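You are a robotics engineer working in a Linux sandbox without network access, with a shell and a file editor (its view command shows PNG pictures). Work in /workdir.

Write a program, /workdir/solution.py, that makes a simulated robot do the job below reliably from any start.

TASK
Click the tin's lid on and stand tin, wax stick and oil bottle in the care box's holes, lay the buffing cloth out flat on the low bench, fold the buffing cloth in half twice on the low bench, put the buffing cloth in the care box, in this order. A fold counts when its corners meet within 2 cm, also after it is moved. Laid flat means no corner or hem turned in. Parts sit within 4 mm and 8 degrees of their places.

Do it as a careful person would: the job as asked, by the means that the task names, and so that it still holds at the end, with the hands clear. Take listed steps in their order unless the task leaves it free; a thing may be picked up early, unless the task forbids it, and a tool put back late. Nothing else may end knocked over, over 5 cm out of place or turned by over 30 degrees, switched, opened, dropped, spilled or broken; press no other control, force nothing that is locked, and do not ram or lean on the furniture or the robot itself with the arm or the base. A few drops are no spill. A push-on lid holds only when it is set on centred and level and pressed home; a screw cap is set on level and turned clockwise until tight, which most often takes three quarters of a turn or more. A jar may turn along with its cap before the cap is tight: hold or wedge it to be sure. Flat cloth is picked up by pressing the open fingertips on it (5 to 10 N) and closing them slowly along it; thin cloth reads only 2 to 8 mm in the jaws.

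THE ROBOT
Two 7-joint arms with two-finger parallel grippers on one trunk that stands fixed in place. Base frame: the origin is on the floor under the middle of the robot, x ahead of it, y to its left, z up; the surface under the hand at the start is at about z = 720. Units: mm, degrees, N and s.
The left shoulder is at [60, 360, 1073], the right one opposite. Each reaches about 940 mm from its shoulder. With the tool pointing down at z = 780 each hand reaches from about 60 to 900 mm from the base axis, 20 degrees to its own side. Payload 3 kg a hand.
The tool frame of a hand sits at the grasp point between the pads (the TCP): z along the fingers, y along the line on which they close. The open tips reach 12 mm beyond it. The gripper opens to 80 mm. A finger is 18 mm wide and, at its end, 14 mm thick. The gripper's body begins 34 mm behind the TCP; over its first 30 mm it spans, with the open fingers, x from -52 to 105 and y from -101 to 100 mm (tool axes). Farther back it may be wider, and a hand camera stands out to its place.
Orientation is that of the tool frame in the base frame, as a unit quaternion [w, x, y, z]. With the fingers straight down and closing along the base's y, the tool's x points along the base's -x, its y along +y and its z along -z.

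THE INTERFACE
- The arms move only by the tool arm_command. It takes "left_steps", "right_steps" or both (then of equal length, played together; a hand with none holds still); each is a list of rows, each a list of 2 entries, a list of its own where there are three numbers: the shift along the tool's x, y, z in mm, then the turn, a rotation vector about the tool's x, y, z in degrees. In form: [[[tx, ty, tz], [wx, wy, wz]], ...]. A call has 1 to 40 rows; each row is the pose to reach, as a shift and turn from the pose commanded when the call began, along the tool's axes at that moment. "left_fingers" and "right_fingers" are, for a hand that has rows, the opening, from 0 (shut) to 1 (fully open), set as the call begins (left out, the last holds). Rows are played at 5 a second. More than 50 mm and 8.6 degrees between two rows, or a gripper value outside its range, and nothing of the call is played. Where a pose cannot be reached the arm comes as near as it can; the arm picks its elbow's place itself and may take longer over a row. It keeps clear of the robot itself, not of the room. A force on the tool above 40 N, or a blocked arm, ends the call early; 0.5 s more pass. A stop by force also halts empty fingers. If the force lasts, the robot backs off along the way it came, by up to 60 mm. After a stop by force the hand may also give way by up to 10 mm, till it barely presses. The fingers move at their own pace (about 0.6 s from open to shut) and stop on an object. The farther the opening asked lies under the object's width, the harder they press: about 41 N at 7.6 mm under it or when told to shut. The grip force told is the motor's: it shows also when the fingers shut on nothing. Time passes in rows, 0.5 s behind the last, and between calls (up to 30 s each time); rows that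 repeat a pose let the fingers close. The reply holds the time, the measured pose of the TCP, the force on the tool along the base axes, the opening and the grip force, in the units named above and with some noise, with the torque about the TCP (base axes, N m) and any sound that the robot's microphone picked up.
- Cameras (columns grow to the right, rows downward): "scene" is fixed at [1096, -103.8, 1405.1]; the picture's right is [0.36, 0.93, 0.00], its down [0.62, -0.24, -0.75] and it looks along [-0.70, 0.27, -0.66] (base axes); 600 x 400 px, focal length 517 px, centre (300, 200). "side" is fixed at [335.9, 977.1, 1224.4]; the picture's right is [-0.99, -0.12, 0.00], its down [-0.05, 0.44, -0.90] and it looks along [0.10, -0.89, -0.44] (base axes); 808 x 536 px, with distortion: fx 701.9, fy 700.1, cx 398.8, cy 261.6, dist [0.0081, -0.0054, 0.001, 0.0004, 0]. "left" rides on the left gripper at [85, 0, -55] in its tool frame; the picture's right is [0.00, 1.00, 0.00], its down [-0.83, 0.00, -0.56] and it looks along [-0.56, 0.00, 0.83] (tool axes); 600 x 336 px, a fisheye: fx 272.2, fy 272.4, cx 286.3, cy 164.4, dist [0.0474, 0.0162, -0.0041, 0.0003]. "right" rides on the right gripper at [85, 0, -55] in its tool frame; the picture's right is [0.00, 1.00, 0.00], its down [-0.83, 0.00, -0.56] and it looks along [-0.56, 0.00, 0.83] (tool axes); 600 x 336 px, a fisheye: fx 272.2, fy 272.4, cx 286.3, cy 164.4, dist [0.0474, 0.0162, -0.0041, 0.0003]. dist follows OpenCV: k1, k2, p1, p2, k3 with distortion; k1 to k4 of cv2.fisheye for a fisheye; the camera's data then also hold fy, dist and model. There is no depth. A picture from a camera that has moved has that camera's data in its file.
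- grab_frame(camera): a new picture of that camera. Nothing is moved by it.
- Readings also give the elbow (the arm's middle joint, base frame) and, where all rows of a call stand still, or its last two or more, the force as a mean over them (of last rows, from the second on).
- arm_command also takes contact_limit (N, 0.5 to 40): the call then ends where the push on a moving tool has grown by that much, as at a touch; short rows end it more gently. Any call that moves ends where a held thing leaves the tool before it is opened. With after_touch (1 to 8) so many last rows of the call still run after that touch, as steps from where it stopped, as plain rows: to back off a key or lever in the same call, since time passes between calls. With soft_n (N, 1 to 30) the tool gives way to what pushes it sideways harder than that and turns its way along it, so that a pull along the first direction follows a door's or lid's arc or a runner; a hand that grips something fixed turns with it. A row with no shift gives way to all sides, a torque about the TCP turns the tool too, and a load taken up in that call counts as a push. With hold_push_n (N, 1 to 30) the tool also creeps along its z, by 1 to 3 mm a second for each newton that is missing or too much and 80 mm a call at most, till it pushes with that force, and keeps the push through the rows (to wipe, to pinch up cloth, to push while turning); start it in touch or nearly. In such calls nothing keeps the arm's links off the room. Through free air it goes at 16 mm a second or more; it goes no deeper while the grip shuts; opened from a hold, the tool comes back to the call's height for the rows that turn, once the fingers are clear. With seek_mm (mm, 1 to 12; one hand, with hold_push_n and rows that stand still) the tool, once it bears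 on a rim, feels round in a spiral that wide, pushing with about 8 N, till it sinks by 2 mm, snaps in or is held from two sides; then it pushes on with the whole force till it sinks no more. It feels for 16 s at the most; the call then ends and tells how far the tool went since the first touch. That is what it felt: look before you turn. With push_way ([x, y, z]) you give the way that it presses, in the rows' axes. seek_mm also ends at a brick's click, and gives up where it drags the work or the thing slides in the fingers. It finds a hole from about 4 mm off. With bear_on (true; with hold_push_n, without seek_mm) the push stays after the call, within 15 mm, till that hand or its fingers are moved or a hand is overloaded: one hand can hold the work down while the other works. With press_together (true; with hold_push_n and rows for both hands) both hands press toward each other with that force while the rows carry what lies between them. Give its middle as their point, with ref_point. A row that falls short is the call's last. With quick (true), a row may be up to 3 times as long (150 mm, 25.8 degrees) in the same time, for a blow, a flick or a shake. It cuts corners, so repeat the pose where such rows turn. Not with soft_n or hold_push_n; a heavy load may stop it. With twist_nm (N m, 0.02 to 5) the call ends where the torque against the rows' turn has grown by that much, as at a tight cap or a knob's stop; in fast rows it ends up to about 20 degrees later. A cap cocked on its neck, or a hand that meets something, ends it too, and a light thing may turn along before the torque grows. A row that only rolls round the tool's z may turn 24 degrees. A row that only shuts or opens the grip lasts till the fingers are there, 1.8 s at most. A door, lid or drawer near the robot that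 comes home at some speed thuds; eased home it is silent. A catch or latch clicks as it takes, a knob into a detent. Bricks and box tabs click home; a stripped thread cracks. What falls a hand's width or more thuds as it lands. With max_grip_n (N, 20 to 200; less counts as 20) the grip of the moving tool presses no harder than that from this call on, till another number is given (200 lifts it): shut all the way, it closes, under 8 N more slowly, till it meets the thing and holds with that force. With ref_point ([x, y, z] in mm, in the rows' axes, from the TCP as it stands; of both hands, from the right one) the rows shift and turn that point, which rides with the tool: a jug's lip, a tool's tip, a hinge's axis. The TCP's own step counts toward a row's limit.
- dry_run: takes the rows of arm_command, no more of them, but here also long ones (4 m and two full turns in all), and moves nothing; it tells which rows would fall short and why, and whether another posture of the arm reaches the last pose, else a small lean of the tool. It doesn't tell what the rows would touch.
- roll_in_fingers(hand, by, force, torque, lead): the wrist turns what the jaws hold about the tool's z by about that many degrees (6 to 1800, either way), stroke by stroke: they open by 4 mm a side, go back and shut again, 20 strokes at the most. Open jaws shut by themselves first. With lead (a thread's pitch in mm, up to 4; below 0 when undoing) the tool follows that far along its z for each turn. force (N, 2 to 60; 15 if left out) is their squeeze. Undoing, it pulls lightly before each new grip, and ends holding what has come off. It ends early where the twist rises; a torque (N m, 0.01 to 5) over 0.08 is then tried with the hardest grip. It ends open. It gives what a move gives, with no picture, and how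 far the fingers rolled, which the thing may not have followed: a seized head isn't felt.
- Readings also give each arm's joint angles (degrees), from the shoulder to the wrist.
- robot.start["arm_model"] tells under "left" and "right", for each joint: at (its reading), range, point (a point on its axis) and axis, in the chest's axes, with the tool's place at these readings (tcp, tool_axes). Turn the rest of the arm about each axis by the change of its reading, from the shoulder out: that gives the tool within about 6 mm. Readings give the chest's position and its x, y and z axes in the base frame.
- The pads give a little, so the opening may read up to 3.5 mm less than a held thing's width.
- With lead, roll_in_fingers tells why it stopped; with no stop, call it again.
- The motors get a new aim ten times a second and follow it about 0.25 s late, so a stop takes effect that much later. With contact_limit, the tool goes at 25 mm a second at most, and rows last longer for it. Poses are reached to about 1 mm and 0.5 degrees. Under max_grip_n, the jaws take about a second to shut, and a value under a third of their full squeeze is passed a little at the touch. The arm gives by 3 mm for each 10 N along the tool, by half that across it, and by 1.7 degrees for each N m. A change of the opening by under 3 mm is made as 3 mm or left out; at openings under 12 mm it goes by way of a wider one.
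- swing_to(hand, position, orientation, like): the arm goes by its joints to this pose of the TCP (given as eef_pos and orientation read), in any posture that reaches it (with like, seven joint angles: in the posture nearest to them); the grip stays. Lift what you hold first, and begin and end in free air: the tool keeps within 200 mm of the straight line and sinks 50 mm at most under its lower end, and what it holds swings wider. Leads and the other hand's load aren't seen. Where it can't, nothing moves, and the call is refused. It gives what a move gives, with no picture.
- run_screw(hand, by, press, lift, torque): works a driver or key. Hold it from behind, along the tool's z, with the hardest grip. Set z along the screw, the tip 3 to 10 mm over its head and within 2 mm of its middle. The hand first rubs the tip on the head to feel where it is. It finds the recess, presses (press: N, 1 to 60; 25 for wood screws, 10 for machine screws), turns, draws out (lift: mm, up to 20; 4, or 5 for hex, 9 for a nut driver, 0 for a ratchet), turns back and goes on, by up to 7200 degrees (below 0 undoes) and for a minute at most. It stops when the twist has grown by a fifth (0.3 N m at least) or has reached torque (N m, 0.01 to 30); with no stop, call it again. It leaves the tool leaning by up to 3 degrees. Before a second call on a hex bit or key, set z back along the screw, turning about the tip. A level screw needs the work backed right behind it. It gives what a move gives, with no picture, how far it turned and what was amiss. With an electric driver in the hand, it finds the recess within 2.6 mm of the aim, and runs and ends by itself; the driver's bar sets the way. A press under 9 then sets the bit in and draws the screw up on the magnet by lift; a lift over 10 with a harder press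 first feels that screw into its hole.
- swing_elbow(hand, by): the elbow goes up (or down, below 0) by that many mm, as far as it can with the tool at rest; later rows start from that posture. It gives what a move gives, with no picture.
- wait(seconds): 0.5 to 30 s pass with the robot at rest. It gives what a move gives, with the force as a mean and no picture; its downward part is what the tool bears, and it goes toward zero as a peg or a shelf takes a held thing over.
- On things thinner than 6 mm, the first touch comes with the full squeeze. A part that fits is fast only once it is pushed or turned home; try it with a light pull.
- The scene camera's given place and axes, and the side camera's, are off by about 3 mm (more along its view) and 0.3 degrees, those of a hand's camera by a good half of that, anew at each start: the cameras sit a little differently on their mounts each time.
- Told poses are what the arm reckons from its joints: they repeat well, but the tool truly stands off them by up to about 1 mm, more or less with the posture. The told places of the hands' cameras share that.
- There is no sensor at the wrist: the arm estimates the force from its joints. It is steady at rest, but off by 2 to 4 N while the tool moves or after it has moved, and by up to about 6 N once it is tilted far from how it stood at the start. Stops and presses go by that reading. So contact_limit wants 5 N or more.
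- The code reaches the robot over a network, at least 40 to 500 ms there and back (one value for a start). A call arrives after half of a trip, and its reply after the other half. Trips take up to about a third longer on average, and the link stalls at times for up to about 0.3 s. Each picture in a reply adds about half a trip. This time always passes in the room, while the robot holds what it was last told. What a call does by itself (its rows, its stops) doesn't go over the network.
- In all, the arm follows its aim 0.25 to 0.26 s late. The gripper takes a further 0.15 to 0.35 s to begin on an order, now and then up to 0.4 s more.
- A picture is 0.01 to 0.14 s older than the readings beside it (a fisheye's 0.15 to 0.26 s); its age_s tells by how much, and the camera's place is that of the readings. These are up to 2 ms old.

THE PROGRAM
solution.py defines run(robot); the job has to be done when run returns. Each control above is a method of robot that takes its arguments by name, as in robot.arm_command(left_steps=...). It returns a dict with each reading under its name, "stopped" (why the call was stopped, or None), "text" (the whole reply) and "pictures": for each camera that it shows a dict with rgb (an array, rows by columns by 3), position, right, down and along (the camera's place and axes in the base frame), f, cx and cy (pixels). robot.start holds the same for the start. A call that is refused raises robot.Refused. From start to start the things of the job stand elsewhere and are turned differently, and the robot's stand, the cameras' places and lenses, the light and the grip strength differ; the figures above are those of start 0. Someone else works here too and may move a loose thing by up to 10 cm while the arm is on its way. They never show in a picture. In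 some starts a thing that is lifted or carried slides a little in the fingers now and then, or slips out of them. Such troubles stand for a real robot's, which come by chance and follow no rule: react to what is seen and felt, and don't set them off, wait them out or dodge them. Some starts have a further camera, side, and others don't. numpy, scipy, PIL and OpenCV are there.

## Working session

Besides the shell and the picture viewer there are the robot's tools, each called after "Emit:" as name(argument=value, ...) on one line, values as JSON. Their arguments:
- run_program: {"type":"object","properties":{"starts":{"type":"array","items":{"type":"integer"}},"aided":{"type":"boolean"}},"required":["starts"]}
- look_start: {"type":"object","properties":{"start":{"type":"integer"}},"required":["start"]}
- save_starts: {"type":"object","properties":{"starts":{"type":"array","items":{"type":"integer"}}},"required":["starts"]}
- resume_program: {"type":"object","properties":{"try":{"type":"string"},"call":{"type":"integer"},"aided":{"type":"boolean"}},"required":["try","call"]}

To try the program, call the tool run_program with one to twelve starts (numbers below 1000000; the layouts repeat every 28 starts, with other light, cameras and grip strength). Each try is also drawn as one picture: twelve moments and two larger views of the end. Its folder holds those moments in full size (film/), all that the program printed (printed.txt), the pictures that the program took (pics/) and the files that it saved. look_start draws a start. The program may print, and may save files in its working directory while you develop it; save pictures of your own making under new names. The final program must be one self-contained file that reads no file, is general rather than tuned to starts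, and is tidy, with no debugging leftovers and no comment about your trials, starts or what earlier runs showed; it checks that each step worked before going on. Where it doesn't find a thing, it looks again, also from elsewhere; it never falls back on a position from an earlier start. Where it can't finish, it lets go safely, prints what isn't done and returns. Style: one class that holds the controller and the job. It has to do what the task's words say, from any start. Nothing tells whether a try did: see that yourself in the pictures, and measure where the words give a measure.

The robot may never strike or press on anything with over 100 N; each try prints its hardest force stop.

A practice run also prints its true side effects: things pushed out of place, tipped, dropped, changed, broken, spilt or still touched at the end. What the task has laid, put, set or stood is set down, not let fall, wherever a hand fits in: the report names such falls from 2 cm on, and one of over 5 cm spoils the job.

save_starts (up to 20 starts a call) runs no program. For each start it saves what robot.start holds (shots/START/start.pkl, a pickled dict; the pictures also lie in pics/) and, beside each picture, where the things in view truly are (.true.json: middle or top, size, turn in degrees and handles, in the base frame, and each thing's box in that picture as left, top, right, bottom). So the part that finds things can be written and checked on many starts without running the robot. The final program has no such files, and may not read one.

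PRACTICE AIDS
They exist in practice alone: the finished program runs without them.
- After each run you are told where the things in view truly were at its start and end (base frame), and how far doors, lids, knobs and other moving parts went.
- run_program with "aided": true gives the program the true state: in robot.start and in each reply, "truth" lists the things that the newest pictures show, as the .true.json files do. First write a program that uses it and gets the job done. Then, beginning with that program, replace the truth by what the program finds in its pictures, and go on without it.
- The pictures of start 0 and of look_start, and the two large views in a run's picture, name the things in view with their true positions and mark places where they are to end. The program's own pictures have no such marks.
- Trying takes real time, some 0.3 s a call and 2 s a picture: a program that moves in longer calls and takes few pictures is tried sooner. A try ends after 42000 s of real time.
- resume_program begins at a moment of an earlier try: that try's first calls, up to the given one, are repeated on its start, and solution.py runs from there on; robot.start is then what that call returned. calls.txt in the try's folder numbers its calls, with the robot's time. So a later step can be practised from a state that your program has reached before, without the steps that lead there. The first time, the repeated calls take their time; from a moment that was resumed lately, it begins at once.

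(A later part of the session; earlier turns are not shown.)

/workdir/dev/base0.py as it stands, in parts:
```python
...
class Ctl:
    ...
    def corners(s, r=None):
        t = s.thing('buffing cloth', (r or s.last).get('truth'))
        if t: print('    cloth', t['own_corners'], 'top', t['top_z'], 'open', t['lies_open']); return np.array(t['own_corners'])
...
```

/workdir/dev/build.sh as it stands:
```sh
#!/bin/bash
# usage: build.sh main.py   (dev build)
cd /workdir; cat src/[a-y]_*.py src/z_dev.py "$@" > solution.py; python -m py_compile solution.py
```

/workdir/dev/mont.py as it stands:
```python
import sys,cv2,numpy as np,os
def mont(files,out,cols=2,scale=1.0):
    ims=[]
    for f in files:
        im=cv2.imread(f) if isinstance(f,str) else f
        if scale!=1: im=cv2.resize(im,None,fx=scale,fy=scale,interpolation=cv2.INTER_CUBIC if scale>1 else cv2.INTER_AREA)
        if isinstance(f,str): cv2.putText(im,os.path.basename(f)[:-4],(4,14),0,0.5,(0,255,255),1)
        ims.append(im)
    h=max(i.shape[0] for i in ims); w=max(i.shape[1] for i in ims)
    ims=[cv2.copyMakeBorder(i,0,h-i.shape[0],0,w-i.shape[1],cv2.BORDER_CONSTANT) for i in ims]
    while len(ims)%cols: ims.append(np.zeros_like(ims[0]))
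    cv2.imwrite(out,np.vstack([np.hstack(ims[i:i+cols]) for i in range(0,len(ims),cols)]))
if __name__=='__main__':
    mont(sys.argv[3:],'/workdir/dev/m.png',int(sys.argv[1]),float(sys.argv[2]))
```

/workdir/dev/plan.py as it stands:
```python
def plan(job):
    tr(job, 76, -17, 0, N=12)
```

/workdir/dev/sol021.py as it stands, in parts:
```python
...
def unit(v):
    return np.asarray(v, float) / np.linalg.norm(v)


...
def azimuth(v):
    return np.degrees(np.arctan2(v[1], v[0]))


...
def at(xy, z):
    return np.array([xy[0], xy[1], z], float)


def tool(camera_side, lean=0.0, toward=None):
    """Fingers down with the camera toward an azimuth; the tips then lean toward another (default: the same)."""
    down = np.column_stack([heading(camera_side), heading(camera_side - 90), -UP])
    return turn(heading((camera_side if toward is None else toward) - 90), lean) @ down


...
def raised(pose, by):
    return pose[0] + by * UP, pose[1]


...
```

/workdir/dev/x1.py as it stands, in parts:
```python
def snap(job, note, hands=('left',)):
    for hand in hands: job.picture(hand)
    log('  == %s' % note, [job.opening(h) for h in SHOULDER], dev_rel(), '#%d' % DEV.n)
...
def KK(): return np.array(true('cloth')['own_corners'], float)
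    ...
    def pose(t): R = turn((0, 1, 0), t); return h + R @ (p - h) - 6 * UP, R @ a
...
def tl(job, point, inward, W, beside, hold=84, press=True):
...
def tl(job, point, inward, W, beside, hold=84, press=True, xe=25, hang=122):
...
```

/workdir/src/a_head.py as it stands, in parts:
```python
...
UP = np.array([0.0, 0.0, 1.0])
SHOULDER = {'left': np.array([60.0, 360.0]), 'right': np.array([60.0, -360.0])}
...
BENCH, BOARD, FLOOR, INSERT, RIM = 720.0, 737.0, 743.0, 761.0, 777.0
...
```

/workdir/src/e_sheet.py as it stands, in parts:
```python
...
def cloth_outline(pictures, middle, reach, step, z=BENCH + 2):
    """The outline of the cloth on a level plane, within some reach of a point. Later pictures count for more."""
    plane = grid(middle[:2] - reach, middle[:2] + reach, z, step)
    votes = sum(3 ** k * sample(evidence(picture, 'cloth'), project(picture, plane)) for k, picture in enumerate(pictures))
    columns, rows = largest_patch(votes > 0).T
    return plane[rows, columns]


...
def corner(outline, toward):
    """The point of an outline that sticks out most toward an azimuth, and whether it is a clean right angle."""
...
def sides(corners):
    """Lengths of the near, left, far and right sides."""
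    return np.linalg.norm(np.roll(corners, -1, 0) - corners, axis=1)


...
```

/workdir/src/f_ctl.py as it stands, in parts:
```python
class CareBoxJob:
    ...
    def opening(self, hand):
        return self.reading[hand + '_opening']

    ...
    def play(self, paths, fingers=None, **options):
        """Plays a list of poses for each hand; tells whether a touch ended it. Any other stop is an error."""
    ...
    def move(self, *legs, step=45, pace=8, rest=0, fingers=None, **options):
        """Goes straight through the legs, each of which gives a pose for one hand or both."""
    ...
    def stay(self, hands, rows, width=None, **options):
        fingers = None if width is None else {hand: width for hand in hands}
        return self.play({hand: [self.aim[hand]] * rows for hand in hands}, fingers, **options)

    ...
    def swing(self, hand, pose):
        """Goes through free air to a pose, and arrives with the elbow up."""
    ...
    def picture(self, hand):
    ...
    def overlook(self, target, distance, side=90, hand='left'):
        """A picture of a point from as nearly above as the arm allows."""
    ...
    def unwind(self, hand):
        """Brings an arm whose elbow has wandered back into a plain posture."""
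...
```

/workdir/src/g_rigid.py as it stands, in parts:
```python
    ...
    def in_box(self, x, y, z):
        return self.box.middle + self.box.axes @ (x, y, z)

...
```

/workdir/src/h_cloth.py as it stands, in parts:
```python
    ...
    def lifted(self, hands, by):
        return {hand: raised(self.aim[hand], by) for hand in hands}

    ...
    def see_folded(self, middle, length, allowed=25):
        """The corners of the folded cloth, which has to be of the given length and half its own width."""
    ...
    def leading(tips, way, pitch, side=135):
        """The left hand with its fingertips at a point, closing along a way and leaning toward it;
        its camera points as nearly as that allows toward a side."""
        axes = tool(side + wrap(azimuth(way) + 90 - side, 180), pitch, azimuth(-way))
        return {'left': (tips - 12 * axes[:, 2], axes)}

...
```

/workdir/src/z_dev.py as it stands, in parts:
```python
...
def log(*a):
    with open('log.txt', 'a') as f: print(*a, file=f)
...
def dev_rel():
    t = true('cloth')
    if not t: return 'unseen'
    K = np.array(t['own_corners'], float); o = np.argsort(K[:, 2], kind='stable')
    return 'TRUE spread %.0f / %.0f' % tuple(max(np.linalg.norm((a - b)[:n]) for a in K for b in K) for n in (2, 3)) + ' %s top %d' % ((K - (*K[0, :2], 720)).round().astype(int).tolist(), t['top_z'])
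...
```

```bash
cd /workdir && sed -n 1,60p src/a_head.py | cut -c1-220 && cat dev/xb.sh dev/xr.sh && sed -n 43,76p src/h_cloth.py && grep -n "^def " dev/x1.py
```

```text
"""Packs a wood care box: lid on the tin; tin, wax stick and oil bottle into their holes;
the buffing cloth laid flat, folded twice and put in. Units: mm, degrees, N; base frame."""
from functools import lru_cache
from types import SimpleNamespace

import cv2
import numpy as np
from scipy.optimize import minimize
from scipy.spatial.transform import Rotation

UP = np.array([0.0, 0.0, 1.0])
SHOULDER = {'left': np.array([60.0, 360.0]), 'right': np.array([60.0, -360.0])}
CAMERA_AT = np.array([85.0, 0.0, -55.0])
CAMERA_ALONG = np.array([-0.5616, 0.0, 0.8275])

# Heights of the bench, the board and the parts of the box.
BENCH, BOARD, FLOOR, INSERT, RIM = 720.0, 737.0, 743.0, 761.0, 777.0

# Holes in the box's own frame: x, y and half the width.
HOLES = {'tin': (-65.5, 116.0, 27.8), 'stick': (9.8, 116.0, 11.3), 'bottle': (72.0, 116.0, 19.4)}

# Outlines from the middle of the foot to the middle of the top: radius, height and colour up to there.
PROFILES = {
    'lid': [(27.5, 0, 'green'), (27.5, 11, 'green'), (0, 12, 'green')],
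    'bottle': [(18, 0, 'glass'), (18, 18, 'glass'), (18, 53, 'grey'), (18, 65, 'glass'), (15, 72, 'glass'),
               (9.5, 77, 'glass'), (9.5, 92, 'cap'), (0, 92, 'cap')],
    'open tin': [(26, 0, 'mirror'), (26, 3, 'grey'), (26, 22, 'green'), (26, 34, 'grey'), (24, 34, 'grey'),
                 (0, 34, 'polish')],
    'tin': [(26, 0, 'mirror'), (26, 3, 'grey'), (26, 22, 'green'), (26, 26, 'grey'), (27.5, 26, 'green'),
            (27.5, 37, 'green'), (0, 38, 'green')],
    'stick': [(10, 0, 'wax'), (10, 23, 'wax'), (10, 50, 'grey'), (10, 57, 'wax'), (7.5, 62, 'wax'), (0, 62, 'wax')],
}
TELLTALES = {'lid': ('green',), 'bottle': ('glass',), 'open tin': ('polish', 'green'), 'tin': ('green',),
             'stick': ('wax',)}

# How high over a thing's foot the grasp point goes.
GRIP_HEIGHT = {'lid': 15, 'bottle': 65, 'open tin': 26, 'tin': 41, 'stick': 54}

# Side of the square cloth, how far inside a hem the middle of a pinching finger goes, and how much a pinch gathers.
CLOTH, INSET, PLEAT = 350.0, 14.0, 40.0

# A corner of the cloth is sharp if it ends no farther than this from where its hems meet.
SHARP = 5.5

# How far along an edge the folded cloth is held, and the ways down for that edge: onto the other end, and into the box.
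HOLD = 88.0
OVER = [(145, 140), (56, 52), (0, 0)]
DOWN = [(162, 183), (112, 183), (99, 113), (72, 79), (45, 49), (18, 21), (0, 0)]

# What the jaws read at the least on an edge of two plies, and on a pleat of four.
THICKNESS = {2: 2.05, 4: 5.0}

# The way down for the open cloth, level at first so that its hem trails from the first touch.
SWEEP = [(291, 290), (250, 190), (200, 115), (150, 62), (100, 28), (50, 8), (0, 0)]

# After so many seconds the cloth is not begun anew.
PATIENCE = 4200
#!/bin/bash
# xb.sh 'python body of plan(job)'
cd /workdir; printf 'def plan(job):\n    %s\n' "$1" > dev/plan.py; dev/build.sh dev/known.py dev/x1.py dev/plan.py
#!/bin/bash
cd /workdir; for d in $(ls -d runs/* | tail -${1:-1}); do echo $d; grep -E -A${2:-0} "  == |FATAL|ERROR" $d/log.txt | grep -v '^--' | sed -e 's/TRUE spread//' -e 's/  == //' | cut -c1-150; done
    def line(self, right, span, along=90):
        """Both hands with the cloth between them, the left one so far from the right toward an azimuth."""
        return {'right': self.reaching('right', right, along + 180),
                'left': self.reaching('left', right + span * heading(along), along)}

    def lifted(self, hands, by):
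        return {hand: raised(self.aim[hand], by) for hand in hands}

    def press_on(self, poses, width):
        """Sets the fingertips on the cloth, and presses lightly."""
        self.move({hand: raised(pose, 42) for hand, pose in poses.items()},
                  {hand: raised(pose, 2) for hand, pose in poses.items()}, step=30, fingers=dict.fromkeys(poses, width))
        self.stay(poses, 6, hold_push_n=8)

    def pinch(self, poses, width):
        """Presses the open fingertips on the cloth, shuts them and lifts them a little."""
        self.press_on(poses, width)
        if self.stay(poses, 2, 0, hold_push_n=8):
            self.stay(poses, 2, 0, hold_push_n=8)
        self.move(self.lifted(poses, 18), step=9, fingers=dict.fromkeys(poses, 0))
        log('    pinched', width, [self.opening(hand) for hand in poses])  #D

    def let_go(self, hands, width, press=False):
        """Opens the fingers and lifts them off. If they press meanwhile, they spread the pleat that they held."""
        if press:
            self.stay(hands, 4, hold_push_n=6)
        try:
            self.stay(hands, 2, width)
        except RuntimeError:
            self.move(self.lifted(hands, 8))
            self.stay(hands, 2, width)
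        self.move(self.lifted(hands, 70), step=20)

    def hem_pose(self, hand, hem, along, inset, z):
2:def snap(job, note, hands=('left',)):
5:def xpinch(job, poses, width, push, drift=None, slack=0):
16:def held(job):
19:def sweep(job, way, h):
23:def xlay(job, hang, h, steep=1.06):
31:def xsee(job, end, span):
37:def spread():
40:def fold2(job, W=80, N=8, along=2, left=17, right=9, slack=0, steep=1.06):
50:def spine(job, corners, W=48, N=8, nose=-4, drift=1, roll=0, left=17, right=9, steep=1.06, how='sweep'):
65:def run(robot):
69:def fixed(job, cam):
72:def umbrella(job, W=48, N=8, inset=9):
90:def take_end(job, corners, W, face, N=8, drift=0, roll=0, left=17, right=9, layers=2):
99:def first_view(job):
102:def cfold(job, W=48, face=6, N=8, drift=0, roll=0, left=17, right=9, back=28, how='press', xe=370):
125:def where(job, note, cam='left'):
128:def touchdowns(job, paths, W=48, face=6):
138:def dfold(job, W=48, face=6, N=8, drift=0, roll=0, left=17, right=9, short=50, z=24, drag=0, opening=70, sweep=0):
161:def efold(job, W=34, face=-4, N=8, roll=4, left=19, right=18, short=35, z=26, far=540, opening=44, sweep=50, drift=1, apex=(160, 139), low=22):
184:def obox(job, corners, W=44, face=-4, N=8, roll=6, left=20, right=18, z=24, opening=44, how='lift', xe=62):
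211:def gfold(job, W=34, face=-4, N=8, roll=4, left=19, right=18, short=35, z=26, far=540, opening=44, irons=(), dy=0, hands=('left', 'right'), tilt=0):
243:def pinches(job, cases, inset=75):
256:def filmed(job, poses, width, plies):
264:def cycles(job, n):
268:def packet_view(job):
271:def KK(): return np.array(true('cloth')['own_corners'], float)
272:def tp(job, variants, land=None):
298:def land1(job, goal, way, W):
301:def centre(job, variants):
314:def land2(job, goal, way, W):
318:def land3(job, goal, way, W):
327:def lead(tips, way, pitch, side):
330:def flipbox(job, corners, hold=87, W=48, roll=3, N=10, path=DOWN, lean=0, xe=64, flip=True):
357:def ideal(k):
360:def closeups(job, k, views=((0, 34), (-70, 58), (70, 58)), note=''):
369:def spread_out(job, k, start=50, roll=3, N=10, width=80, stride=16, skew=0):
377:def cpose(job, k, inside, closing, z=BENCH + 14, roll=0):
382:def c_spread(job, k, inside=16, closing=90, width=44, N=12):
386:def c_drag(job, k, inside=14, far=25, N=15, closing=90):
394:def c_twist(job, k, inside=16, by=80, N=15):
399:def c_pinch(job, k, inside=24, closing=0, width=40, N=8, up=10, out=0):
404:def trials(job, k, steps):
409:def c_push(job, k, inside=14, far=25, N=15, closing=90):
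414:def c_iron(job, k, **v): spread_out(job, k, **v)
415:def trials(job, k, steps, views=((180, 45),)):
420:def c_profile(job, k, inside=70, back=25):
426:def c_draw(job, k, far=35, N=15):
431:def trials(job, k, steps, views=((180, 45),), stop=False):
436:def diag(k): K = KK(); return round(np.linalg.norm(K[k] - K[k - 2]))
437:def hang_by(job, k):
443:def tipview(job, k, note):
448:def strip(job, k, above=40, gap=3, down=60, step=8):
454:def hold_tip(job, k, z, above=40):
458:def drop_tip(job):
460:def roll_tip(job, by):
465:def uncurl(job, k, hover=4, inward=110, high=75, pitch=50, W=44, at_=17):
477:def uncurl(job, k, hover=4, inward=110, high=60, pitch=30, W=44, at_=14, drop=40, back=14, lean=0):
489:def limit(s):
493:def tr(job, W, beside, roll, hold=84, N=8, press=True, where='hem', film=False):
513:def tl(job, point, inward, W, beside, hold=84, press=True):
524:def tl(job, point, inward, W, beside, hold=84, press=True, xe=25, hang=122):
536:def tl(job, point, inward, W, beside, hold=84, press=True):
```

```bash
cd /workdir && cat src/z_dev.py | cut -c1-240; sed -n '/^def tl/,/^def [a-s]/p' dev/x1.py | head -70
```

```text
import pickle, time, traceback
DEV = SimpleNamespace(n=0, truth=None, t=time.time(), pinches={2: [(32, 4, 5), (40, 4, 4), (36, 2, 3)], 4: [(76, 3, 2.5), (78, 3, 2), (76, -10, 1.5)]}, spread=99, enough=lambda: 0, vary=lambda: 0)
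TRUE = {'open tin': 'polish tin', 'tin': 'polish tin', 'lid': 'polish lid', 'stick': 'wax stick', 'bottle': 'oil bottle', 'cloth': 'buffing cloth', 'box': 'care box'}
def log(*a):
    with open('log.txt', 'a') as f: print(*a, file=f)
def true(name):
    for t in DEV.truth or []:
        if t['name'] == TRUE[name] and 'centre' in t: return t
def dev_call(job, paths, first, options):
    DEV.n += 1; r = job.reading; DEV.truth = r.get('truth')
    known = ('eef_pos', 'orientation', 'force', 'torque', 'opening', 'angles', 'elbow', 'chest', 'clock', 'text', 'pictures', 'truth', 'stopped', 'joints allow', 'stops so far')
    extra = {k: v for k, v in r.items() if not any(w in k for w in known)}
    for h, p in paths.items():
        pm, rm = job.pose(h); g = p[first:first + 40][-1]
        log(f'  #{DEV.n} {h[0]} t={r["clock"]} rt={time.time()-DEV.t:.0f} n={len(p)} {",".join(k[:6] for k in options)} at {pm.round()} err {(pm-g[0]).round(1)} {angle_between(rm, g[1]):.1f} F {np.round(r[h+"_contact_force"])} op {r[h+"_ope
def dev_dry(job, hand, poses, reply):
    DEV.n += 1
    bad = [v for k, v in reply.items() if 'fall short' in k]
    if bad: log(f'  #{DEV.n} dry {hand} {poses[-1][0].round()} side {twist(hand, *poses[-1])[1]:.0f} FAIL', str(bad)[:140])
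def dev_picture(job, hand, picture, reply):
    DEV.n += 1; DEV.truth = reply.get('truth')
    import inspect
    note = [f.function for f in inspect.stack()[2:5] if f.function not in ('look', '<listcomp>')][0]
    log(f'  #{DEV.n} picture {hand} {note}', ' '.join(f"{k[0]}{np.array(true(k)['centre']).astype(int).tolist()}/{true(k)['tilt']}" for k in ('tin', 'lid', 'stick', 'bottle') if true(k)) if not getattr(DEV, 'cloth', 0) else '')
    if getattr(DEV, 'cloth', 0) and true('cloth'): t = true('cloth'); log('     cloth', np.array(t['own_corners']).astype(int).tolist(), 'top', t['top_z'], 'open', t['lies_open'])
    pickle.dump({'pic': picture, 'truth': DEV.truth, 'white': job.white[hand], 'load': job.load and dict(vars(job.load)), 'last': {k: v for k, v in job.reading.items() if k not in ('pictures', 'text', 'arm_model')}}, open(f'p{DEV.n:03d}_{no
def dev_thing(job, name, pose, note):
    t = true(name)
    if pose is None: return log('   ', note, name, 'None')
    log('   ', note, name, pose.middle.round(1), 'tilt %.0f az %.0f match %.2f' % (tilt(pose), azimuth(pose.axes[:, 2 if tilt(pose) > 1 else 0]), pose.match), t and f"err {(pose.middle - t['centre']).round(1)} true tilt {t['tilt']}")
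def dev_cloth():
    t = true('cloth')
    if not t: return ''
    K = np.array(t['own_corners'], float)
    return 'TRUE open %.2f top %.0f sides %s diag %s z %s' % (t['lies_open'], t['top_z'], sides(K).round().astype(int).tolist(), np.linalg.norm(K[:2] - K[2:], axis=1).round().astype(int).tolist(), (K[:, 2] - 720).astype(int).tolist())
def dev_rel():
    t = true('cloth')
    if not t: return 'unseen'
    K = np.array(t['own_corners'], float); o = np.argsort(K[:, 2], kind='stable')
    return 'TRUE spread %.0f / %.0f' % tuple(max(np.linalg.norm((a - b)[:n]) for a in K for b in K) for n in (2, 3)) + ' %s top %d' % ((K - (*K[0, :2], 720)).round().astype(int).tolist(), t['top_z'])
def dev_tip(tip):
    t = true('cloth')
    if not t: return ''
    K = np.array(t['own_corners'], float); d = K - tip
    return 'true %s z %s' % (d[np.argmin(np.linalg.norm(d, axis=1))].round().astype(int).tolist(), np.sort(d[:, 2]).astype(int).tolist())
def dev_abs():
    t = true('cloth')
    return np.array(t['own_corners']).astype(int).tolist() if t else ''
def dev_corner(tip):
    t = true('cloth')
    if not t: return ''
    K = np.array(t['own_corners'], float); k = np.argmin(np.linalg.norm(K - tip.point, axis=1))
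    return 'TRUE K%d short %.0f z %.0f' % (k, (tip.point - K[k]) @ tip.out, K[k, 2] - 720)
def tl(job, point, inward, W, beside, hold=84, press=True):
    hang = 175 - (W - beside)
    job.swing('right', (at(SHOULDER['right'] + (300, -330), 1100), tool(180)))
    start = point + 0.8 * hang * inward; xe = -87 + hang + (W / 2 if press else 10)
    way, end = job.box.axes[:, 0], job.in_box(xe, -40 + hold - 87, FLOOR + 14); L = xe + 151
    path = [(hang + 40, L), (hang - 10, L)] + [(a * hang, b * hang) for a, b in ((.81, .93), (.59, .65), (.37, .4), (.15, .17), (0, 0))]
    job.move(job.leading(at(start, 760 + hang + 20), inward, 0), job.leading(at(start, 1000), inward, 0), job.leading(at(end - L * way, 1000), way, 0), step=35, rest=2)
    job.raise_elbows(['left']); snap(job, 'hanging')
    job.move(*(job.leading(end + a * UP - b * way, way, 0) for a, b in path), step=20, rest=1); snap(job, 'down')
    job.let_go(['left'], W if press else 36, press)
    job.overlook(job.in_box(0, -40, FLOOR), 300); log('  == in box', dev_rel(), (KK() - job.box.middle).astype(int).tolist())
def tl(job, point, inward, W, beside, hold=84, press=True, xe=25, hang=122):
    job.swing('right', (at(SHOULDER['right'] + (300, -330), 1100), tool(180)))
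    start = point + 0.7 * hang * inward
    way, end = job.box.axes[:, 0], job.in_box(xe, -40 + hold - 87, FLOOR + 9); L = xe + 151
    path = [(hang + 40, L), (hang - 10, L)] + [(a * hang, b * hang) for a, b in ((.81, .93), (.59, .65), (.37, .4), (.15, .17), (0, 0))]
    job.move(job.leading(at(start, 760 + hang + 20), inward, 0), job.leading(at(start, 1000), inward, 0), job.leading(at(end - L * way, 1000), way, 0), step=35, rest=2)
    job.raise_elbows(['left'])
    job.move(*(job.leading(end + a * UP - b * way, way, 0) for a, b in path), step=20, rest=1); snap(job, 'down')
    job.stay(['left'], 2, 24); snap(job, 'open')
    job.move(*(job.leading(end + a * UP + b * way, way, 0) for a, b in ((12, 0), (10, 18), (0, 36))), step=8, rest=1); snap(job, 'swept')
    job.move(job.lifted(['left'], 60), step=20)
    job.overlook(job.in_box(0, -40, FLOOR), 300); log('  == in box', dev_rel(), (KK() - job.box.middle).astype(int).tolist())
def tl(job, point, inward, W, beside, hold=84, press=True):
    hang = 175 - (W - beside) + 19; xe = hang - 86
    job.swing('right', (at(SHOULDER['right'] + (300, -330), 1100), tool(180)))
    start = point + 0.7 * hang * inward
    way, end = job.box.axes[:, 0], job.in_box(xe, -45 + hold - 87, FLOOR + 11); L = xe + 151
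    path = [(hang + 40, L), (hang - 10, L)] + [(a * hang, b * hang) for a, b in ((.81, .93), (.59, .65), (.37, .4), (.15, .17), (0, 0))]
    job.move(job.leading(at(start, 760 + hang + 20), inward, 0), job.leading(at(start, 960), inward, 0), job.leading(at(end - L * way, 960), way, 0), step=35, rest=2)
    snap(job, 'hanging')
    job.move(*(job.leading(end + a * UP - b * way, way, 0) for a, b in path), step=20, rest=1); snap(job, 'down')
    job.let_go(['left'], 76)
    job.overlook(job.in_box(0, -40, FLOOR), 300); log('  == in box', dev_rel(), (KK() - job.box.middle).astype(int).tolist())
```

```bash
cd /workdir && sed -n 29,87p src/f_ctl.py | grep -v '#D' && sed -n '/^def tr(/,/^def tl/p' dev/x1.py && sed -n 2,4p dev/x1.py && sed -n 65,68p dev/x1.py && sed -n 489,492p dev/x1.py
```

```text
        return True

    def pose(self, hand):
        w, x, y, z = self.reading[hand + '_orientation']
        return np.array(self.reading[hand + '_eef_pos'], float), Rotation.from_quat([x, y, z, w]).as_matrix()

    def opening(self, hand):
        return self.reading[hand + '_opening']

    def rows(self, hand, path):
        position, axes = self.aim[hand]
        return [[((p - position) @ axes).tolist(), Rotation.from_matrix(axes.T @ a).as_rotvec(degrees=True).tolist()]
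                for p, a in path]

    def play(self, paths, fingers=None, **options):
        """Plays a list of poses for each hand; tells whether a touch ended it. Any other stop is an error."""
        feeling = 'contact_limit' in options or 'hold_push_n' in options
        for first in range(0, len(next(iter(paths.values()))), 40):
            call = {hand + '_steps': self.rows(hand, path[first:first + 40]) for hand, path in paths.items()}
            call.update({hand + '_fingers': width / 80 for hand, width in (fingers or {}).items()})
            self.reading = self.robot.arm_command(**call, **options)
            self.sounds += str(self.reading.get('heard') or '')
            stopped, short = self.reading['stopped'], any('out of reach' in key for key in self.reading)
            for hand, path in paths.items():
                (position, axes), (goal, goal_axes) = self.pose(hand), path[first:first + 40][-1]
                if stopped or feeling or np.linalg.norm(position - goal) > 2:
                    self.aim[hand] = position, axes
                else:
                    self.aim[hand] = goal, goal_axes
            if stopped and 'left the tool' in stopped:
                self.load = None
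            elif stopped and feeling:
                return True
            if stopped or short:
                raise RuntimeError(stopped or 'an arm fell short')
        return False

    def move(self, *legs, step=45, pace=8, rest=0, fingers=None, **options):
        """Goes straight through the legs, each of which gives a pose for one hand or both."""
        paths = {hand: [self.aim[hand]] for leg in legs for hand in leg}
        for leg in legs:
            ends = {hand: leg.get(hand, path[-1]) for hand, path in paths.items()}
            count = max(rows_needed(hand, paths[hand][-1], end, step, pace) for hand, end in ends.items())
            for hand, end in ends.items():
                paths[hand] += between(hand, paths[hand][-1], end, count)
        return self.play({hand: path[1:] + path[-1:] * rest for hand, path in paths.items()}, fingers, **options)

    def stay(self, hands, rows, width=None, **options):
        fingers = None if width is None else {hand: width for hand in hands}
        return self.play({hand: [self.aim[hand]] * rows for hand in hands}, fingers, **options)

    def settle(self, hand, pose, **options):
        """Moves to a pose in free air and takes out what the arm misses it by."""
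        self.move({hand: pose}, rest=2, **options)
        if np.linalg.norm(self.pose(hand)[0] - pose[0]) > 0.4:
            self.aim[hand] = self.pose(hand)
            self.move({hand: pose}, rest=1)

def tr(job, W, beside, roll, hold=84, N=8, press=True, where='hem', film=False):
    job.picture('left'); corners = job.see_folded(at(KK().mean(0) - (80, 80, 0), BENCH + 4), 175)
    job.unwind('left'); job.move({'left': (at(corners[1], 900), tool(180))})
    inward = unit(corners[0] - corners[1] + corners[3] - corners[2]); end = corners[1]; h = sides(corners)[1] - hold
    along = -job.leading(end, inward, 0)['left'][1][:, 0]
    job.move(job.leading(at(end + 65 * along + 8 * inward, BENCH + 135), inward, 0), rest=2, fingers={'left': 70})
    outline = cloth_outline([job.picture('left')], end + 60 * along, 120, 1, BENCH + 6)
    end = corner(outline, azimuth(-inward - along)).point
    onward, inside = ((outline - end) @ np.array([along, inward]).T).T
    edge = at(end + h * along + inside[(abs(onward - h) < 14) & (inside < 25)].min() * inward, BENCH + 8)
    point = edge + (W / 2 - beside) * inward
    log('  == edge', edge.round(), KK().astype(int).tolist())
    poses = job.leading(point, inward, -roll)
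    job.move({'left': raised(poses['left'], 42)}, {'left': raised(poses['left'], 2)}, step=30, fingers={'left': W})
    job.stay(poses, 6, hold_push_n=N)
    if job.stay(poses, 2, 0, hold_push_n=N): job.stay(poses, 2, 0, hold_push_n=N)
    job.move(job.lifted(poses, 18), step=9, fingers={'left': 0}); snap(job, 'shut')
    job.move(job.leading(point + 20 * inward + 35 * UP, inward, 0), job.leading(point + 60 * inward + 90 * UP, inward, 0), step=20, rest=2); snap(job, 'lifted')
    if KK()[:, 2].min() < 724: return
    tl(job, point, inward, W, beside, hold, press)
def tl(job, point, inward, W, beside, hold=84, press=True):
def snap(job, note, hands=('left',)):
    for hand in hands: job.picture(hand)
    log('  == %s' % note, [job.opening(h) for h in SHOULDER], dev_rel(), '#%d' % DEV.n)
def run(robot):
    job, s = resumed(robot)
    try: plan(job)
    except Exception: log('FATAL', traceback.format_exc()[-500:])
def limit(s):
    def enough():
        if time.time() - DEV.t > s: raise TimeoutError('time')
    DEV.enough = enough
```

View /workdir/start0/pics/000_side.png

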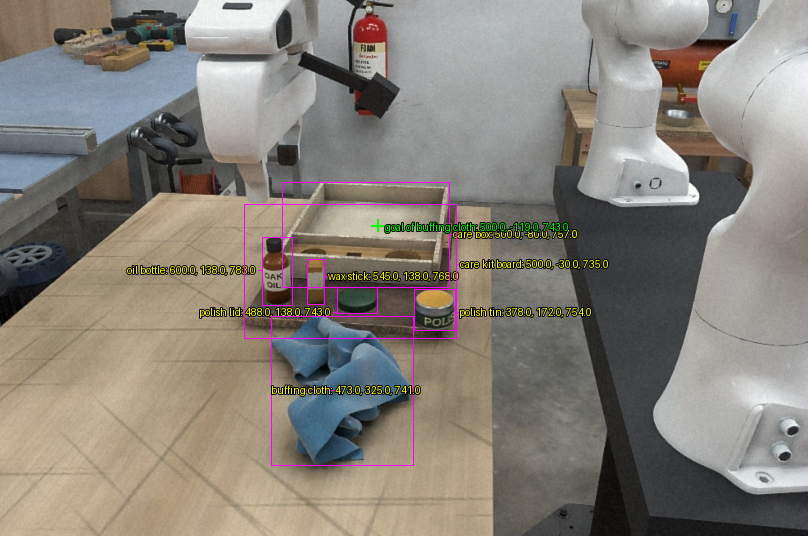

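View /workdir/start0/pics/000_scene.png

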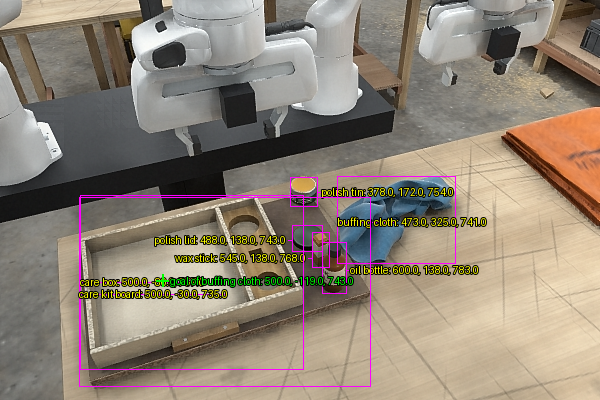

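```bash
cd /workdir && cat >> dev/x1.py <<'EOF'
def edge_of(job, hold=84):
    job.picture('left'); corners = job.see_folded(at(KK().mean(0) - (80, 80, 0), BENCH + 4), 175, 60)
    job.unwind('left'); job.move({'left': (at(corners[1], 900), tool(180))})
    inward = unit(corners[0] - corners[1] + corners[3] - corners[2]); end = corners[1]; h = sides(corners)[1] - hold
    along = -job.leading(end, inward, 0)['left'][1][:, 0]
    job.move(job.leading(at(end + 65 * along + 8 * inward, BENCH + 135), inward, 0), rest=2, fingers={'left': 70})
    outline = cloth_outline([job.picture('left')], end + 60 * along, 120, 1, BENCH + 6)
    end = corner(outline, azimuth(-inward - along)).point
    onward, inside = ((outline - end) @ np.array([along, inward]).T).T
    edge = at(end + h * along + inside[(abs(onward - h) < 14) & (inside < 25)].min() * inward, BENCH + 8)
    log('  == edge', edge.round(), KK().astype(int).tolist())
    return edge, inward
def tips(job):
    p, a = job.pose('left'); w = job.opening('left') / 2
    t = p + 12 * a[:, 2]
    return [round(float((t + s * a[:, 1])[2] - BENCH), 1) for s in (-w - 14, -w, w, w + 14)]
def steps_pinch(job, edge, inward, beside, stages, N, film=True):
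    W, roll = stages[0]
    point = edge + (W / 2 - beside) * inward
    poses = job.leading(point, inward, -roll)
    job.move({'left': raised(poses['left'], 42)}, {'left': raised(poses['left'], 2)}, step=30, fingers={'left': W})
    job.stay(poses, 6, hold_push_n=N); log('  == pressed', tips(job), job.reading['left_contact_force'], job.reading['left_torque'])
    for w, roll in stages[1:]:
        p, a = job.aim['left']; t = p + 12 * a[:, 2]
        job.play({'left': [job.leading(at(point, t[2]), inward, -roll)['left']] * 3}, {'left': w}, hold_push_n=N)
        log('  == step', job.opening('left'), tips(job), job.reading['left_contact_force'], job.reading['left_torque'])
        if film: job.picture('left')
    job.move(job.lifted(poses, 18), step=9, fingers={'left': 0}); snap(job, 'shut')
    job.move(job.leading(point + 20 * inward + 35 * UP, inward, 0), job.leading(point + 60 * inward + 90 * UP, inward, 0), step=20, rest=2); snap(job, 'lifted')
    return point
def tr2(job, beside, stages, N=12, hold=84):
    edge, inward = edge_of(job, hold)
    point = steps_pinch(job, edge, inward, beside, stages, N)
    if KK()[:, 2].min() < 724: return
    tl(job, point, inward, stages[0][0], beside, hold)
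EOF
dev/xb.sh 'tr2(job, 3, [(76, 2.7), (54, 3.6), (34, 5), (16, 7.5), (0, 9)], 12)'
```

```text
(no output)
```

Emit:
resume_program(try="039_start213", call=222, aided=true)

```text
start 213: the program ran to its end; ended at 382 s after 21 calls; force stops 0; side effects: care cloth is still touched; picture: runs/063_start213/film.png
truly, at the start (base frame, mm): polish tin middle [407.0, 68.0, 754.0], turned -90.0 degrees; wax stick middle [545.0, 38.0, 768.0], turned -82.0 degrees; oil bottle middle [600.0, 38.0, 783.0], turned -90.0 degrees; polish lid middle [488.0, 38.0, 743.0], turned -90.0 degrees; buffing cloth middle [485.0, 270.0, 738.0], its own corners [[451.0, 365.0, 721.0], [489.0, 250.0, 721.0], [615.0, 134.0, 721.0], [400.0, 308.0, 721.0]], 27% lying open; low bench top [633.0, 240.0, 720.0], turned -90.0 degrees; care box top [500.0, -219.0, 743.0], turned -90.0 degrees; care box middle [500.0, -180.0, 757.0], turned -90.0 degrees; care kit board middle [500.0, -130.0, 735.0], turned -90.0 degrees; folded orange t-shirt middle [520.0, 711.0, 749.0], turned -89.0 degrees; folded orange t-shirt middle [526.0, 703.0, 729.0], turned -91.0 degrees
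truly, at the end (base frame, mm): polish tin middle [434.0, -64.0, 760.0], turned 159.0 degrees; wax stick middle [510.0, -64.0, 774.0], turned -90.0 degrees; oil bottle middle [572.0, -64.0, 789.0], turned -90.0 degrees; polish lid middle [434.0, -64.0, 775.0], turned -106.0 degrees; buffing cloth middle [628.0, 185.0, 763.0], its own corners [[703.0, 232.0, 814.0], [695.0, 229.0, 822.0], [703.0, 292.0, 721.0], [699.0, 228.0, 804.0]], 21% lying open; low bench top [633.0, 240.0, 720.0], turned -90.0 degrees; care box top [500.0, -220.0, 743.0], turned -90.0 degrees; care box middle [500.0, -181.0, 757.0], turned -90.0 degrees; care kit board middle [500.0, -130.0, 735.0], turned -90.0 degrees
truly, parts that move: first castor wheel turns from 0 (shut) to 360 (open) degrees: -0 at the start, -0 to -0 on the way, -0 at the end
```

```bash
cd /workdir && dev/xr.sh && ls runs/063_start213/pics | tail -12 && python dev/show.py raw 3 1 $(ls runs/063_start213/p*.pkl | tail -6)
```

```text
runs/063_start213
folded 175 [177. 175. 170. 176.] stray 5  13 / 14 [[0, 0, 5], [-9, -7, 7], [-9, -10, 1], [-3, 0, 3]] top 739
edge [623. 296. 728.] [[708, 298, 725], [699, 291, 727], [699, 288, 721], [705, 298, 723]]
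pressed [6.1, 5.5, 2.5, 1.9] [-2.8, -0.6, 12.3] [0.46, 0.17, -0.02]
step 54.4 [6.8, 5.9, 2.4, 1.5] [-1.3, 1.2, 12.1] [0.43, 0.09, -0.06]
step 32.8 [6.1, 4.8, 1.7, 0.4] [-1.5, -3.7, 11.0] [0.35, 0.24, -0.22]
step 16.9 [6.0, 4.2, 2.0, 0.2] [-5.0, 0.7, 12.1] [0.39, -0.1, 0.03]
step 14.4 [6.8, 4.6, 2.4, 0.3] [-6.0, 5.6, 10.9] [0.4, -0.03, 0.06]
shut [14.0, 24.1]  8 / 14 [[0, 0, 14], [-8, -1, 22], [-3, -5, 9], [-5, 1, 9]] top 756 #19
lifted [14.0, 24.1]  64 / 119 [[0, 0, 94], [-8, -3, 102], [0, 60, 1], [-4, -4, 84]] top 838 #21
271_left.json
271_left.png
273_left.json
273_left.png
275_left.json
275_left.png
277_left.json
277_left.png
279_left.json
279_left.png
282_left.json
282_left.png
```

View /workdir/dev/m.png

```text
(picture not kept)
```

```bash
cd /workdir && dev/xb.sh 'tr2(job, 3, [(76, 4.4), (56, 5.4), (36, 7.2), (0, 7.2)], 12)'
```

```text
(no output)
```

Emit:
resume_program(try="039_start213", call=222, aided=true)

```text
start 213: the program ran to its end; ended at 383 s after 19 calls; force stops 0; side effects: care cloth is still touched; picture: runs/064_start213/film.png
truly, at the start (base frame, mm): polish tin middle [407.0, 68.0, 754.0], turned -90.0 degrees; wax stick middle [545.0, 38.0, 768.0], turned -82.0 degrees; oil bottle middle [600.0, 38.0, 783.0], turned -90.0 degrees; polish lid middle [488.0, 38.0, 743.0], turned -90.0 degrees; buffing cloth middle [485.0, 270.0, 738.0], its own corners [[451.0, 365.0, 721.0], [489.0, 250.0, 721.0], [615.0, 134.0, 721.0], [400.0, 308.0, 721.0]], 27% lying open; low bench top [633.0, 240.0, 720.0], turned -90.0 degrees; care box top [500.0, -219.0, 743.0], turned -90.0 degrees; care box middle [500.0, -180.0, 757.0], turned -90.0 degrees; care kit board middle [500.0, -130.0, 735.0], turned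 -90.0 degrees; folded orange t-shirt middle [520.0, 711.0, 749.0], turned -89.0 degrees; folded orange t-shirt middle [526.0, 703.0, 729.0], turned -91.0 degrees
truly, at the end (base frame, mm): polish tin middle [434.0, -64.0, 760.0], turned 159.0 degrees; wax stick middle [510.0, -64.0, 774.0], turned -90.0 degrees; oil bottle middle [572.0, -64.0, 789.0], turned -90.0 degrees; polish lid middle [434.0, -64.0, 775.0], turned -106.0 degrees; buffing cloth middle [627.0, 186.0, 762.0], its own corners [[693.0, 243.0, 817.0], [684.0, 239.0, 822.0], [701.0, 289.0, 721.0], [692.0, 241.0, 816.0]], 21% lying open; low bench top [633.0, 240.0, 720.0], turned -90.0 degrees; care box top [500.0, -220.0, 743.0], turned -90.0 degrees; care box middle [500.0, -181.0, 757.0], turned -90.0 degrees; care kit board middle [500.0, -130.0, 735.0], turned -90.0 degrees
truly, parts that move: first castor wheel turns from 0 (shut) to 360 (open) degrees: -0 at the start, -0 to -0 on the way, -0 at the end
```

```bash
cd /workdir && dev/xr.sh && python dev/show.py raw 3 1 $(ls runs/064_start213/p*.pkl | tail -6)
```

```text
runs/064_start213
folded 175 [176. 178. 168. 177.] stray 6  13 / 14 [[0, 0, 5], [-9, -7, 7], [-9, -10, 1], [-3, 0, 3]] top 739
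edge [626. 296. 728.] [[708, 298, 725], [699, 291, 727], [699, 288, 721], [705, 298, 723]]
pressed [6.6, 5.8, 1.2, 0.4] [-4.3, -1.6, 11.2] [0.6, 0.12, 0.1]
step 56.5 [8.2, 6.9, 1.6, 0.3] [-5.6, 4.1, 11.5] [0.37, -0.02, 0.07]
step 36.4 [8.9, 7.1, 2.3, 0.5] [-3.5, 2.6, 10.9] [0.36, 0.12, 0.12]
step 14.4 [6.5, 4.7, 2.8, 0.9] [-0.5, 1.1, 12.3] [0.27, 0.01, 0.07]
shut [6.5, 24.1]  20 / 26 [[0, 0, 11], [-10, -3, 17], [8, -12, 1], [-3, -2, 8]] top 763 #17
lifted [6.5, 24.1]  53 / 114 [[0, 0, 97], [-9, -4, 102], [8, 46, 1], [-1, -2, 96]] top 844 #19
```

View /workdir/dev/m.png

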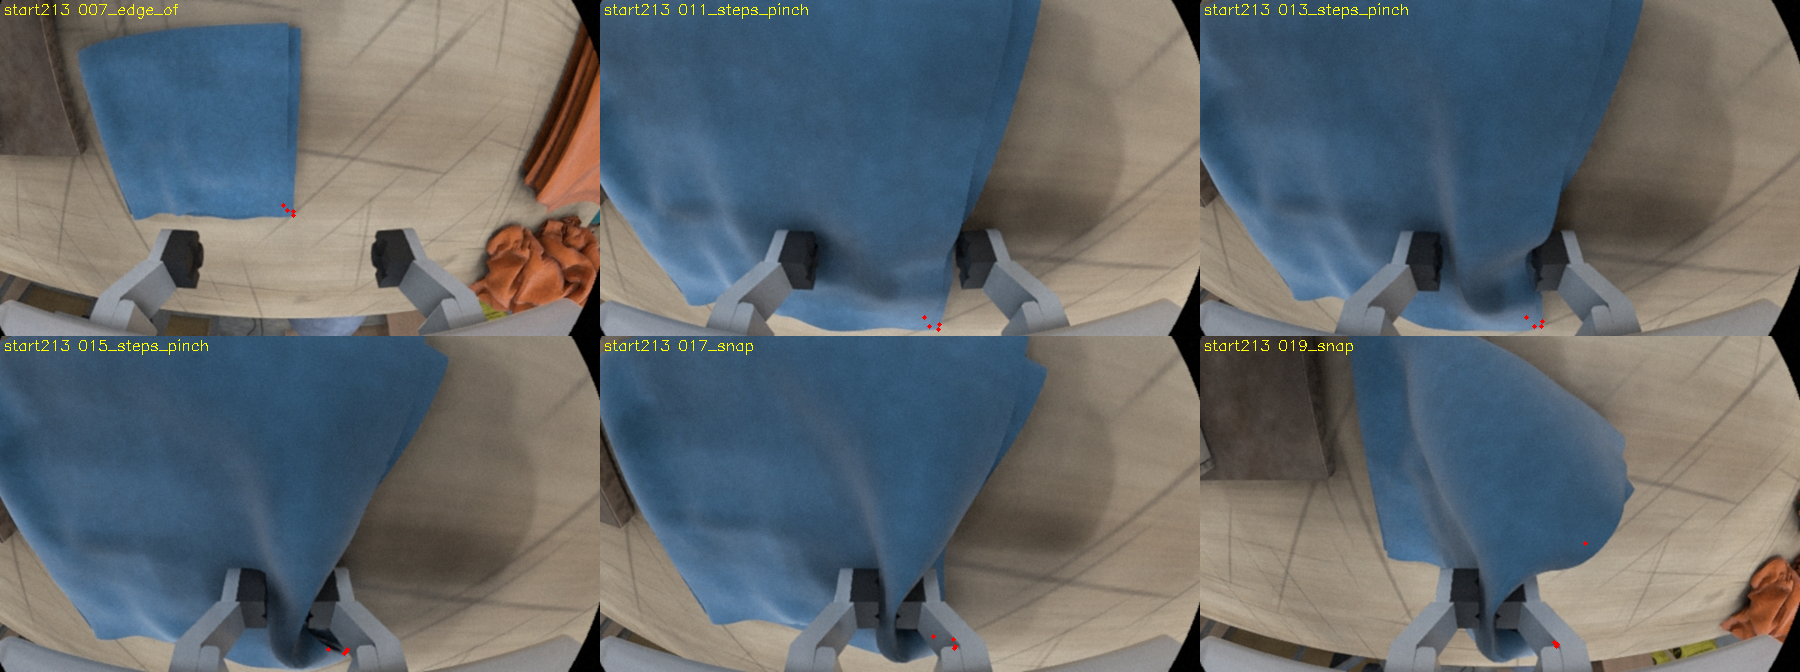

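```bash
cd /workdir && cat >> dev/x1.py <<'EOF'
def tr3(job, W=76, toe=26, N=16, hold=84, Nopen=10, stages=(30, 54, 76)):
    edge, inward = edge_of(job, hold)
    point = edge + (W / 2 + toe) * inward
    poses = job.leading(point, inward, 0)
    job.move({'left': raised(poses['left'], 42)}, {'left': raised(poses['left'], 2)}, step=30, fingers={'left': W})
    job.stay(poses, 6, hold_push_n=N); log('  == pressed', tips(job), job.reading['left_contact_force'], job.reading['left_torque'])
    if job.stay(poses, 2, 0, hold_push_n=N): job.stay(poses, 2, 0, hold_push_n=N)
    job.move(job.lifted(poses, 18), step=9, fingers={'left': 0}); snap(job, 'shut')
    job.move(job.leading(point + 20 * inward + 90 * UP, inward, 0), step=20, rest=2); snap(job, 'lifted')
    if KK()[:, 2].min() < 724: return
    hang = 175 - W - toe + 19; xe = 87 - toe - W / 2
    job.swing('right', (at(SHOULDER['right'] + (300, -330), 1100), tool(180)))
    start = point + 20 * inward
    way, end = job.box.axes[:, 0], job.in_box(xe, -45 + hold - 87, FLOOR + 11); L = xe + 151
    path = [(hang + 40, L), (hang - 10, L), (hang - 20, L - 70), (30, 25), (14, 0), (0, 0)]
    job.move(job.leading(at(start, 960), inward, 0), job.leading(at(end - L * way, 960), way, 0), step=35, rest=2)
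    snap(job, 'hanging')
    job.move(*(job.leading(end + a * UP - b * way, way, 0) for a, b in path), step=20, rest=1); snap(job, 'down')
    job.stay(['left'], 5, hold_push_n=Nopen)
    for w in stages:
        job.stay(['left'], 2, w, hold_push_n=Nopen); snap(job, 'open')
    job.move(job.lifted(['left'], 70), step=20)
    job.overlook(job.in_box(0, -40, FLOOR), 300); log('  == in box', dev_rel(), (KK() - job.box.middle).astype(int).tolist())
EOF
dev/xb.sh 'tr3(job)'
```

```text
(no output)
```

Emit:
resume_program(try="039_start213", call=222, aided=true)

```text
start 213: the program ran to its end; ended at 401 s after 29 calls; force stops 0; side effects: none; picture: runs/065_start213/film.png
truly, at the start (base frame, mm): polish tin middle [407.0, 68.0, 754.0], turned -90.0 degrees; wax stick middle [545.0, 38.0, 768.0], turned -82.0 degrees; oil bottle middle [600.0, 38.0, 783.0], turned -90.0 degrees; polish lid middle [488.0, 38.0, 743.0], turned -90.0 degrees; buffing cloth middle [485.0, 270.0, 738.0], its own corners [[451.0, 365.0, 721.0], [489.0, 250.0, 721.0], [615.0, 134.0, 721.0], [400.0, 308.0, 721.0]], 27% lying open; low bench top [633.0, 240.0, 720.0], turned -90.0 degrees; care box top [500.0, -219.0, 743.0], turned -90.0 degrees; care box middle [500.0, -180.0, 757.0], turned -90.0 degrees; care kit board middle [500.0, -130.0, 735.0], turned -90.0 degrees; folded orange t-shirt middle [520.0, 711.0, 749.0], turned -89.0 degrees; folded orange t-shirt middle [526.0, 703.0, 729.0], turned -91.0 degrees
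truly, at the end (base frame, mm): polish tin middle [434.0, -64.0, 760.0], turned 159.0 degrees; wax stick middle [510.0, -64.0, 774.0], turned -90.0 degrees; oil bottle middle [572.0, -64.0, 789.0], turned -90.0 degrees; polish lid middle [434.0, -64.0, 775.0], turned -106.0 degrees; buffing cloth middle [478.0, -226.0, 753.0], its own corners [[539.0, -315.0, 744.0], [566.0, -296.0, 745.0], [462.0, -306.0, 744.0], [482.0, -305.0, 744.0]], 20% lying open; low bench top [633.0, 240.0, 720.0], turned -90.0 degrees; care box top [500.0, -220.0, 743.0], turned -90.0 degrees; care box middle [500.0, -181.0, 757.0], turned -90.0 degrees; care kit board middle [500.0, -130.0, 735.0], turned -90.0 degrees
truly, parts that move: first castor wheel turns from 0 (shut) to 360 (open) degrees: -0 at the start, -0 to -0 on the way, -0 at the end
```

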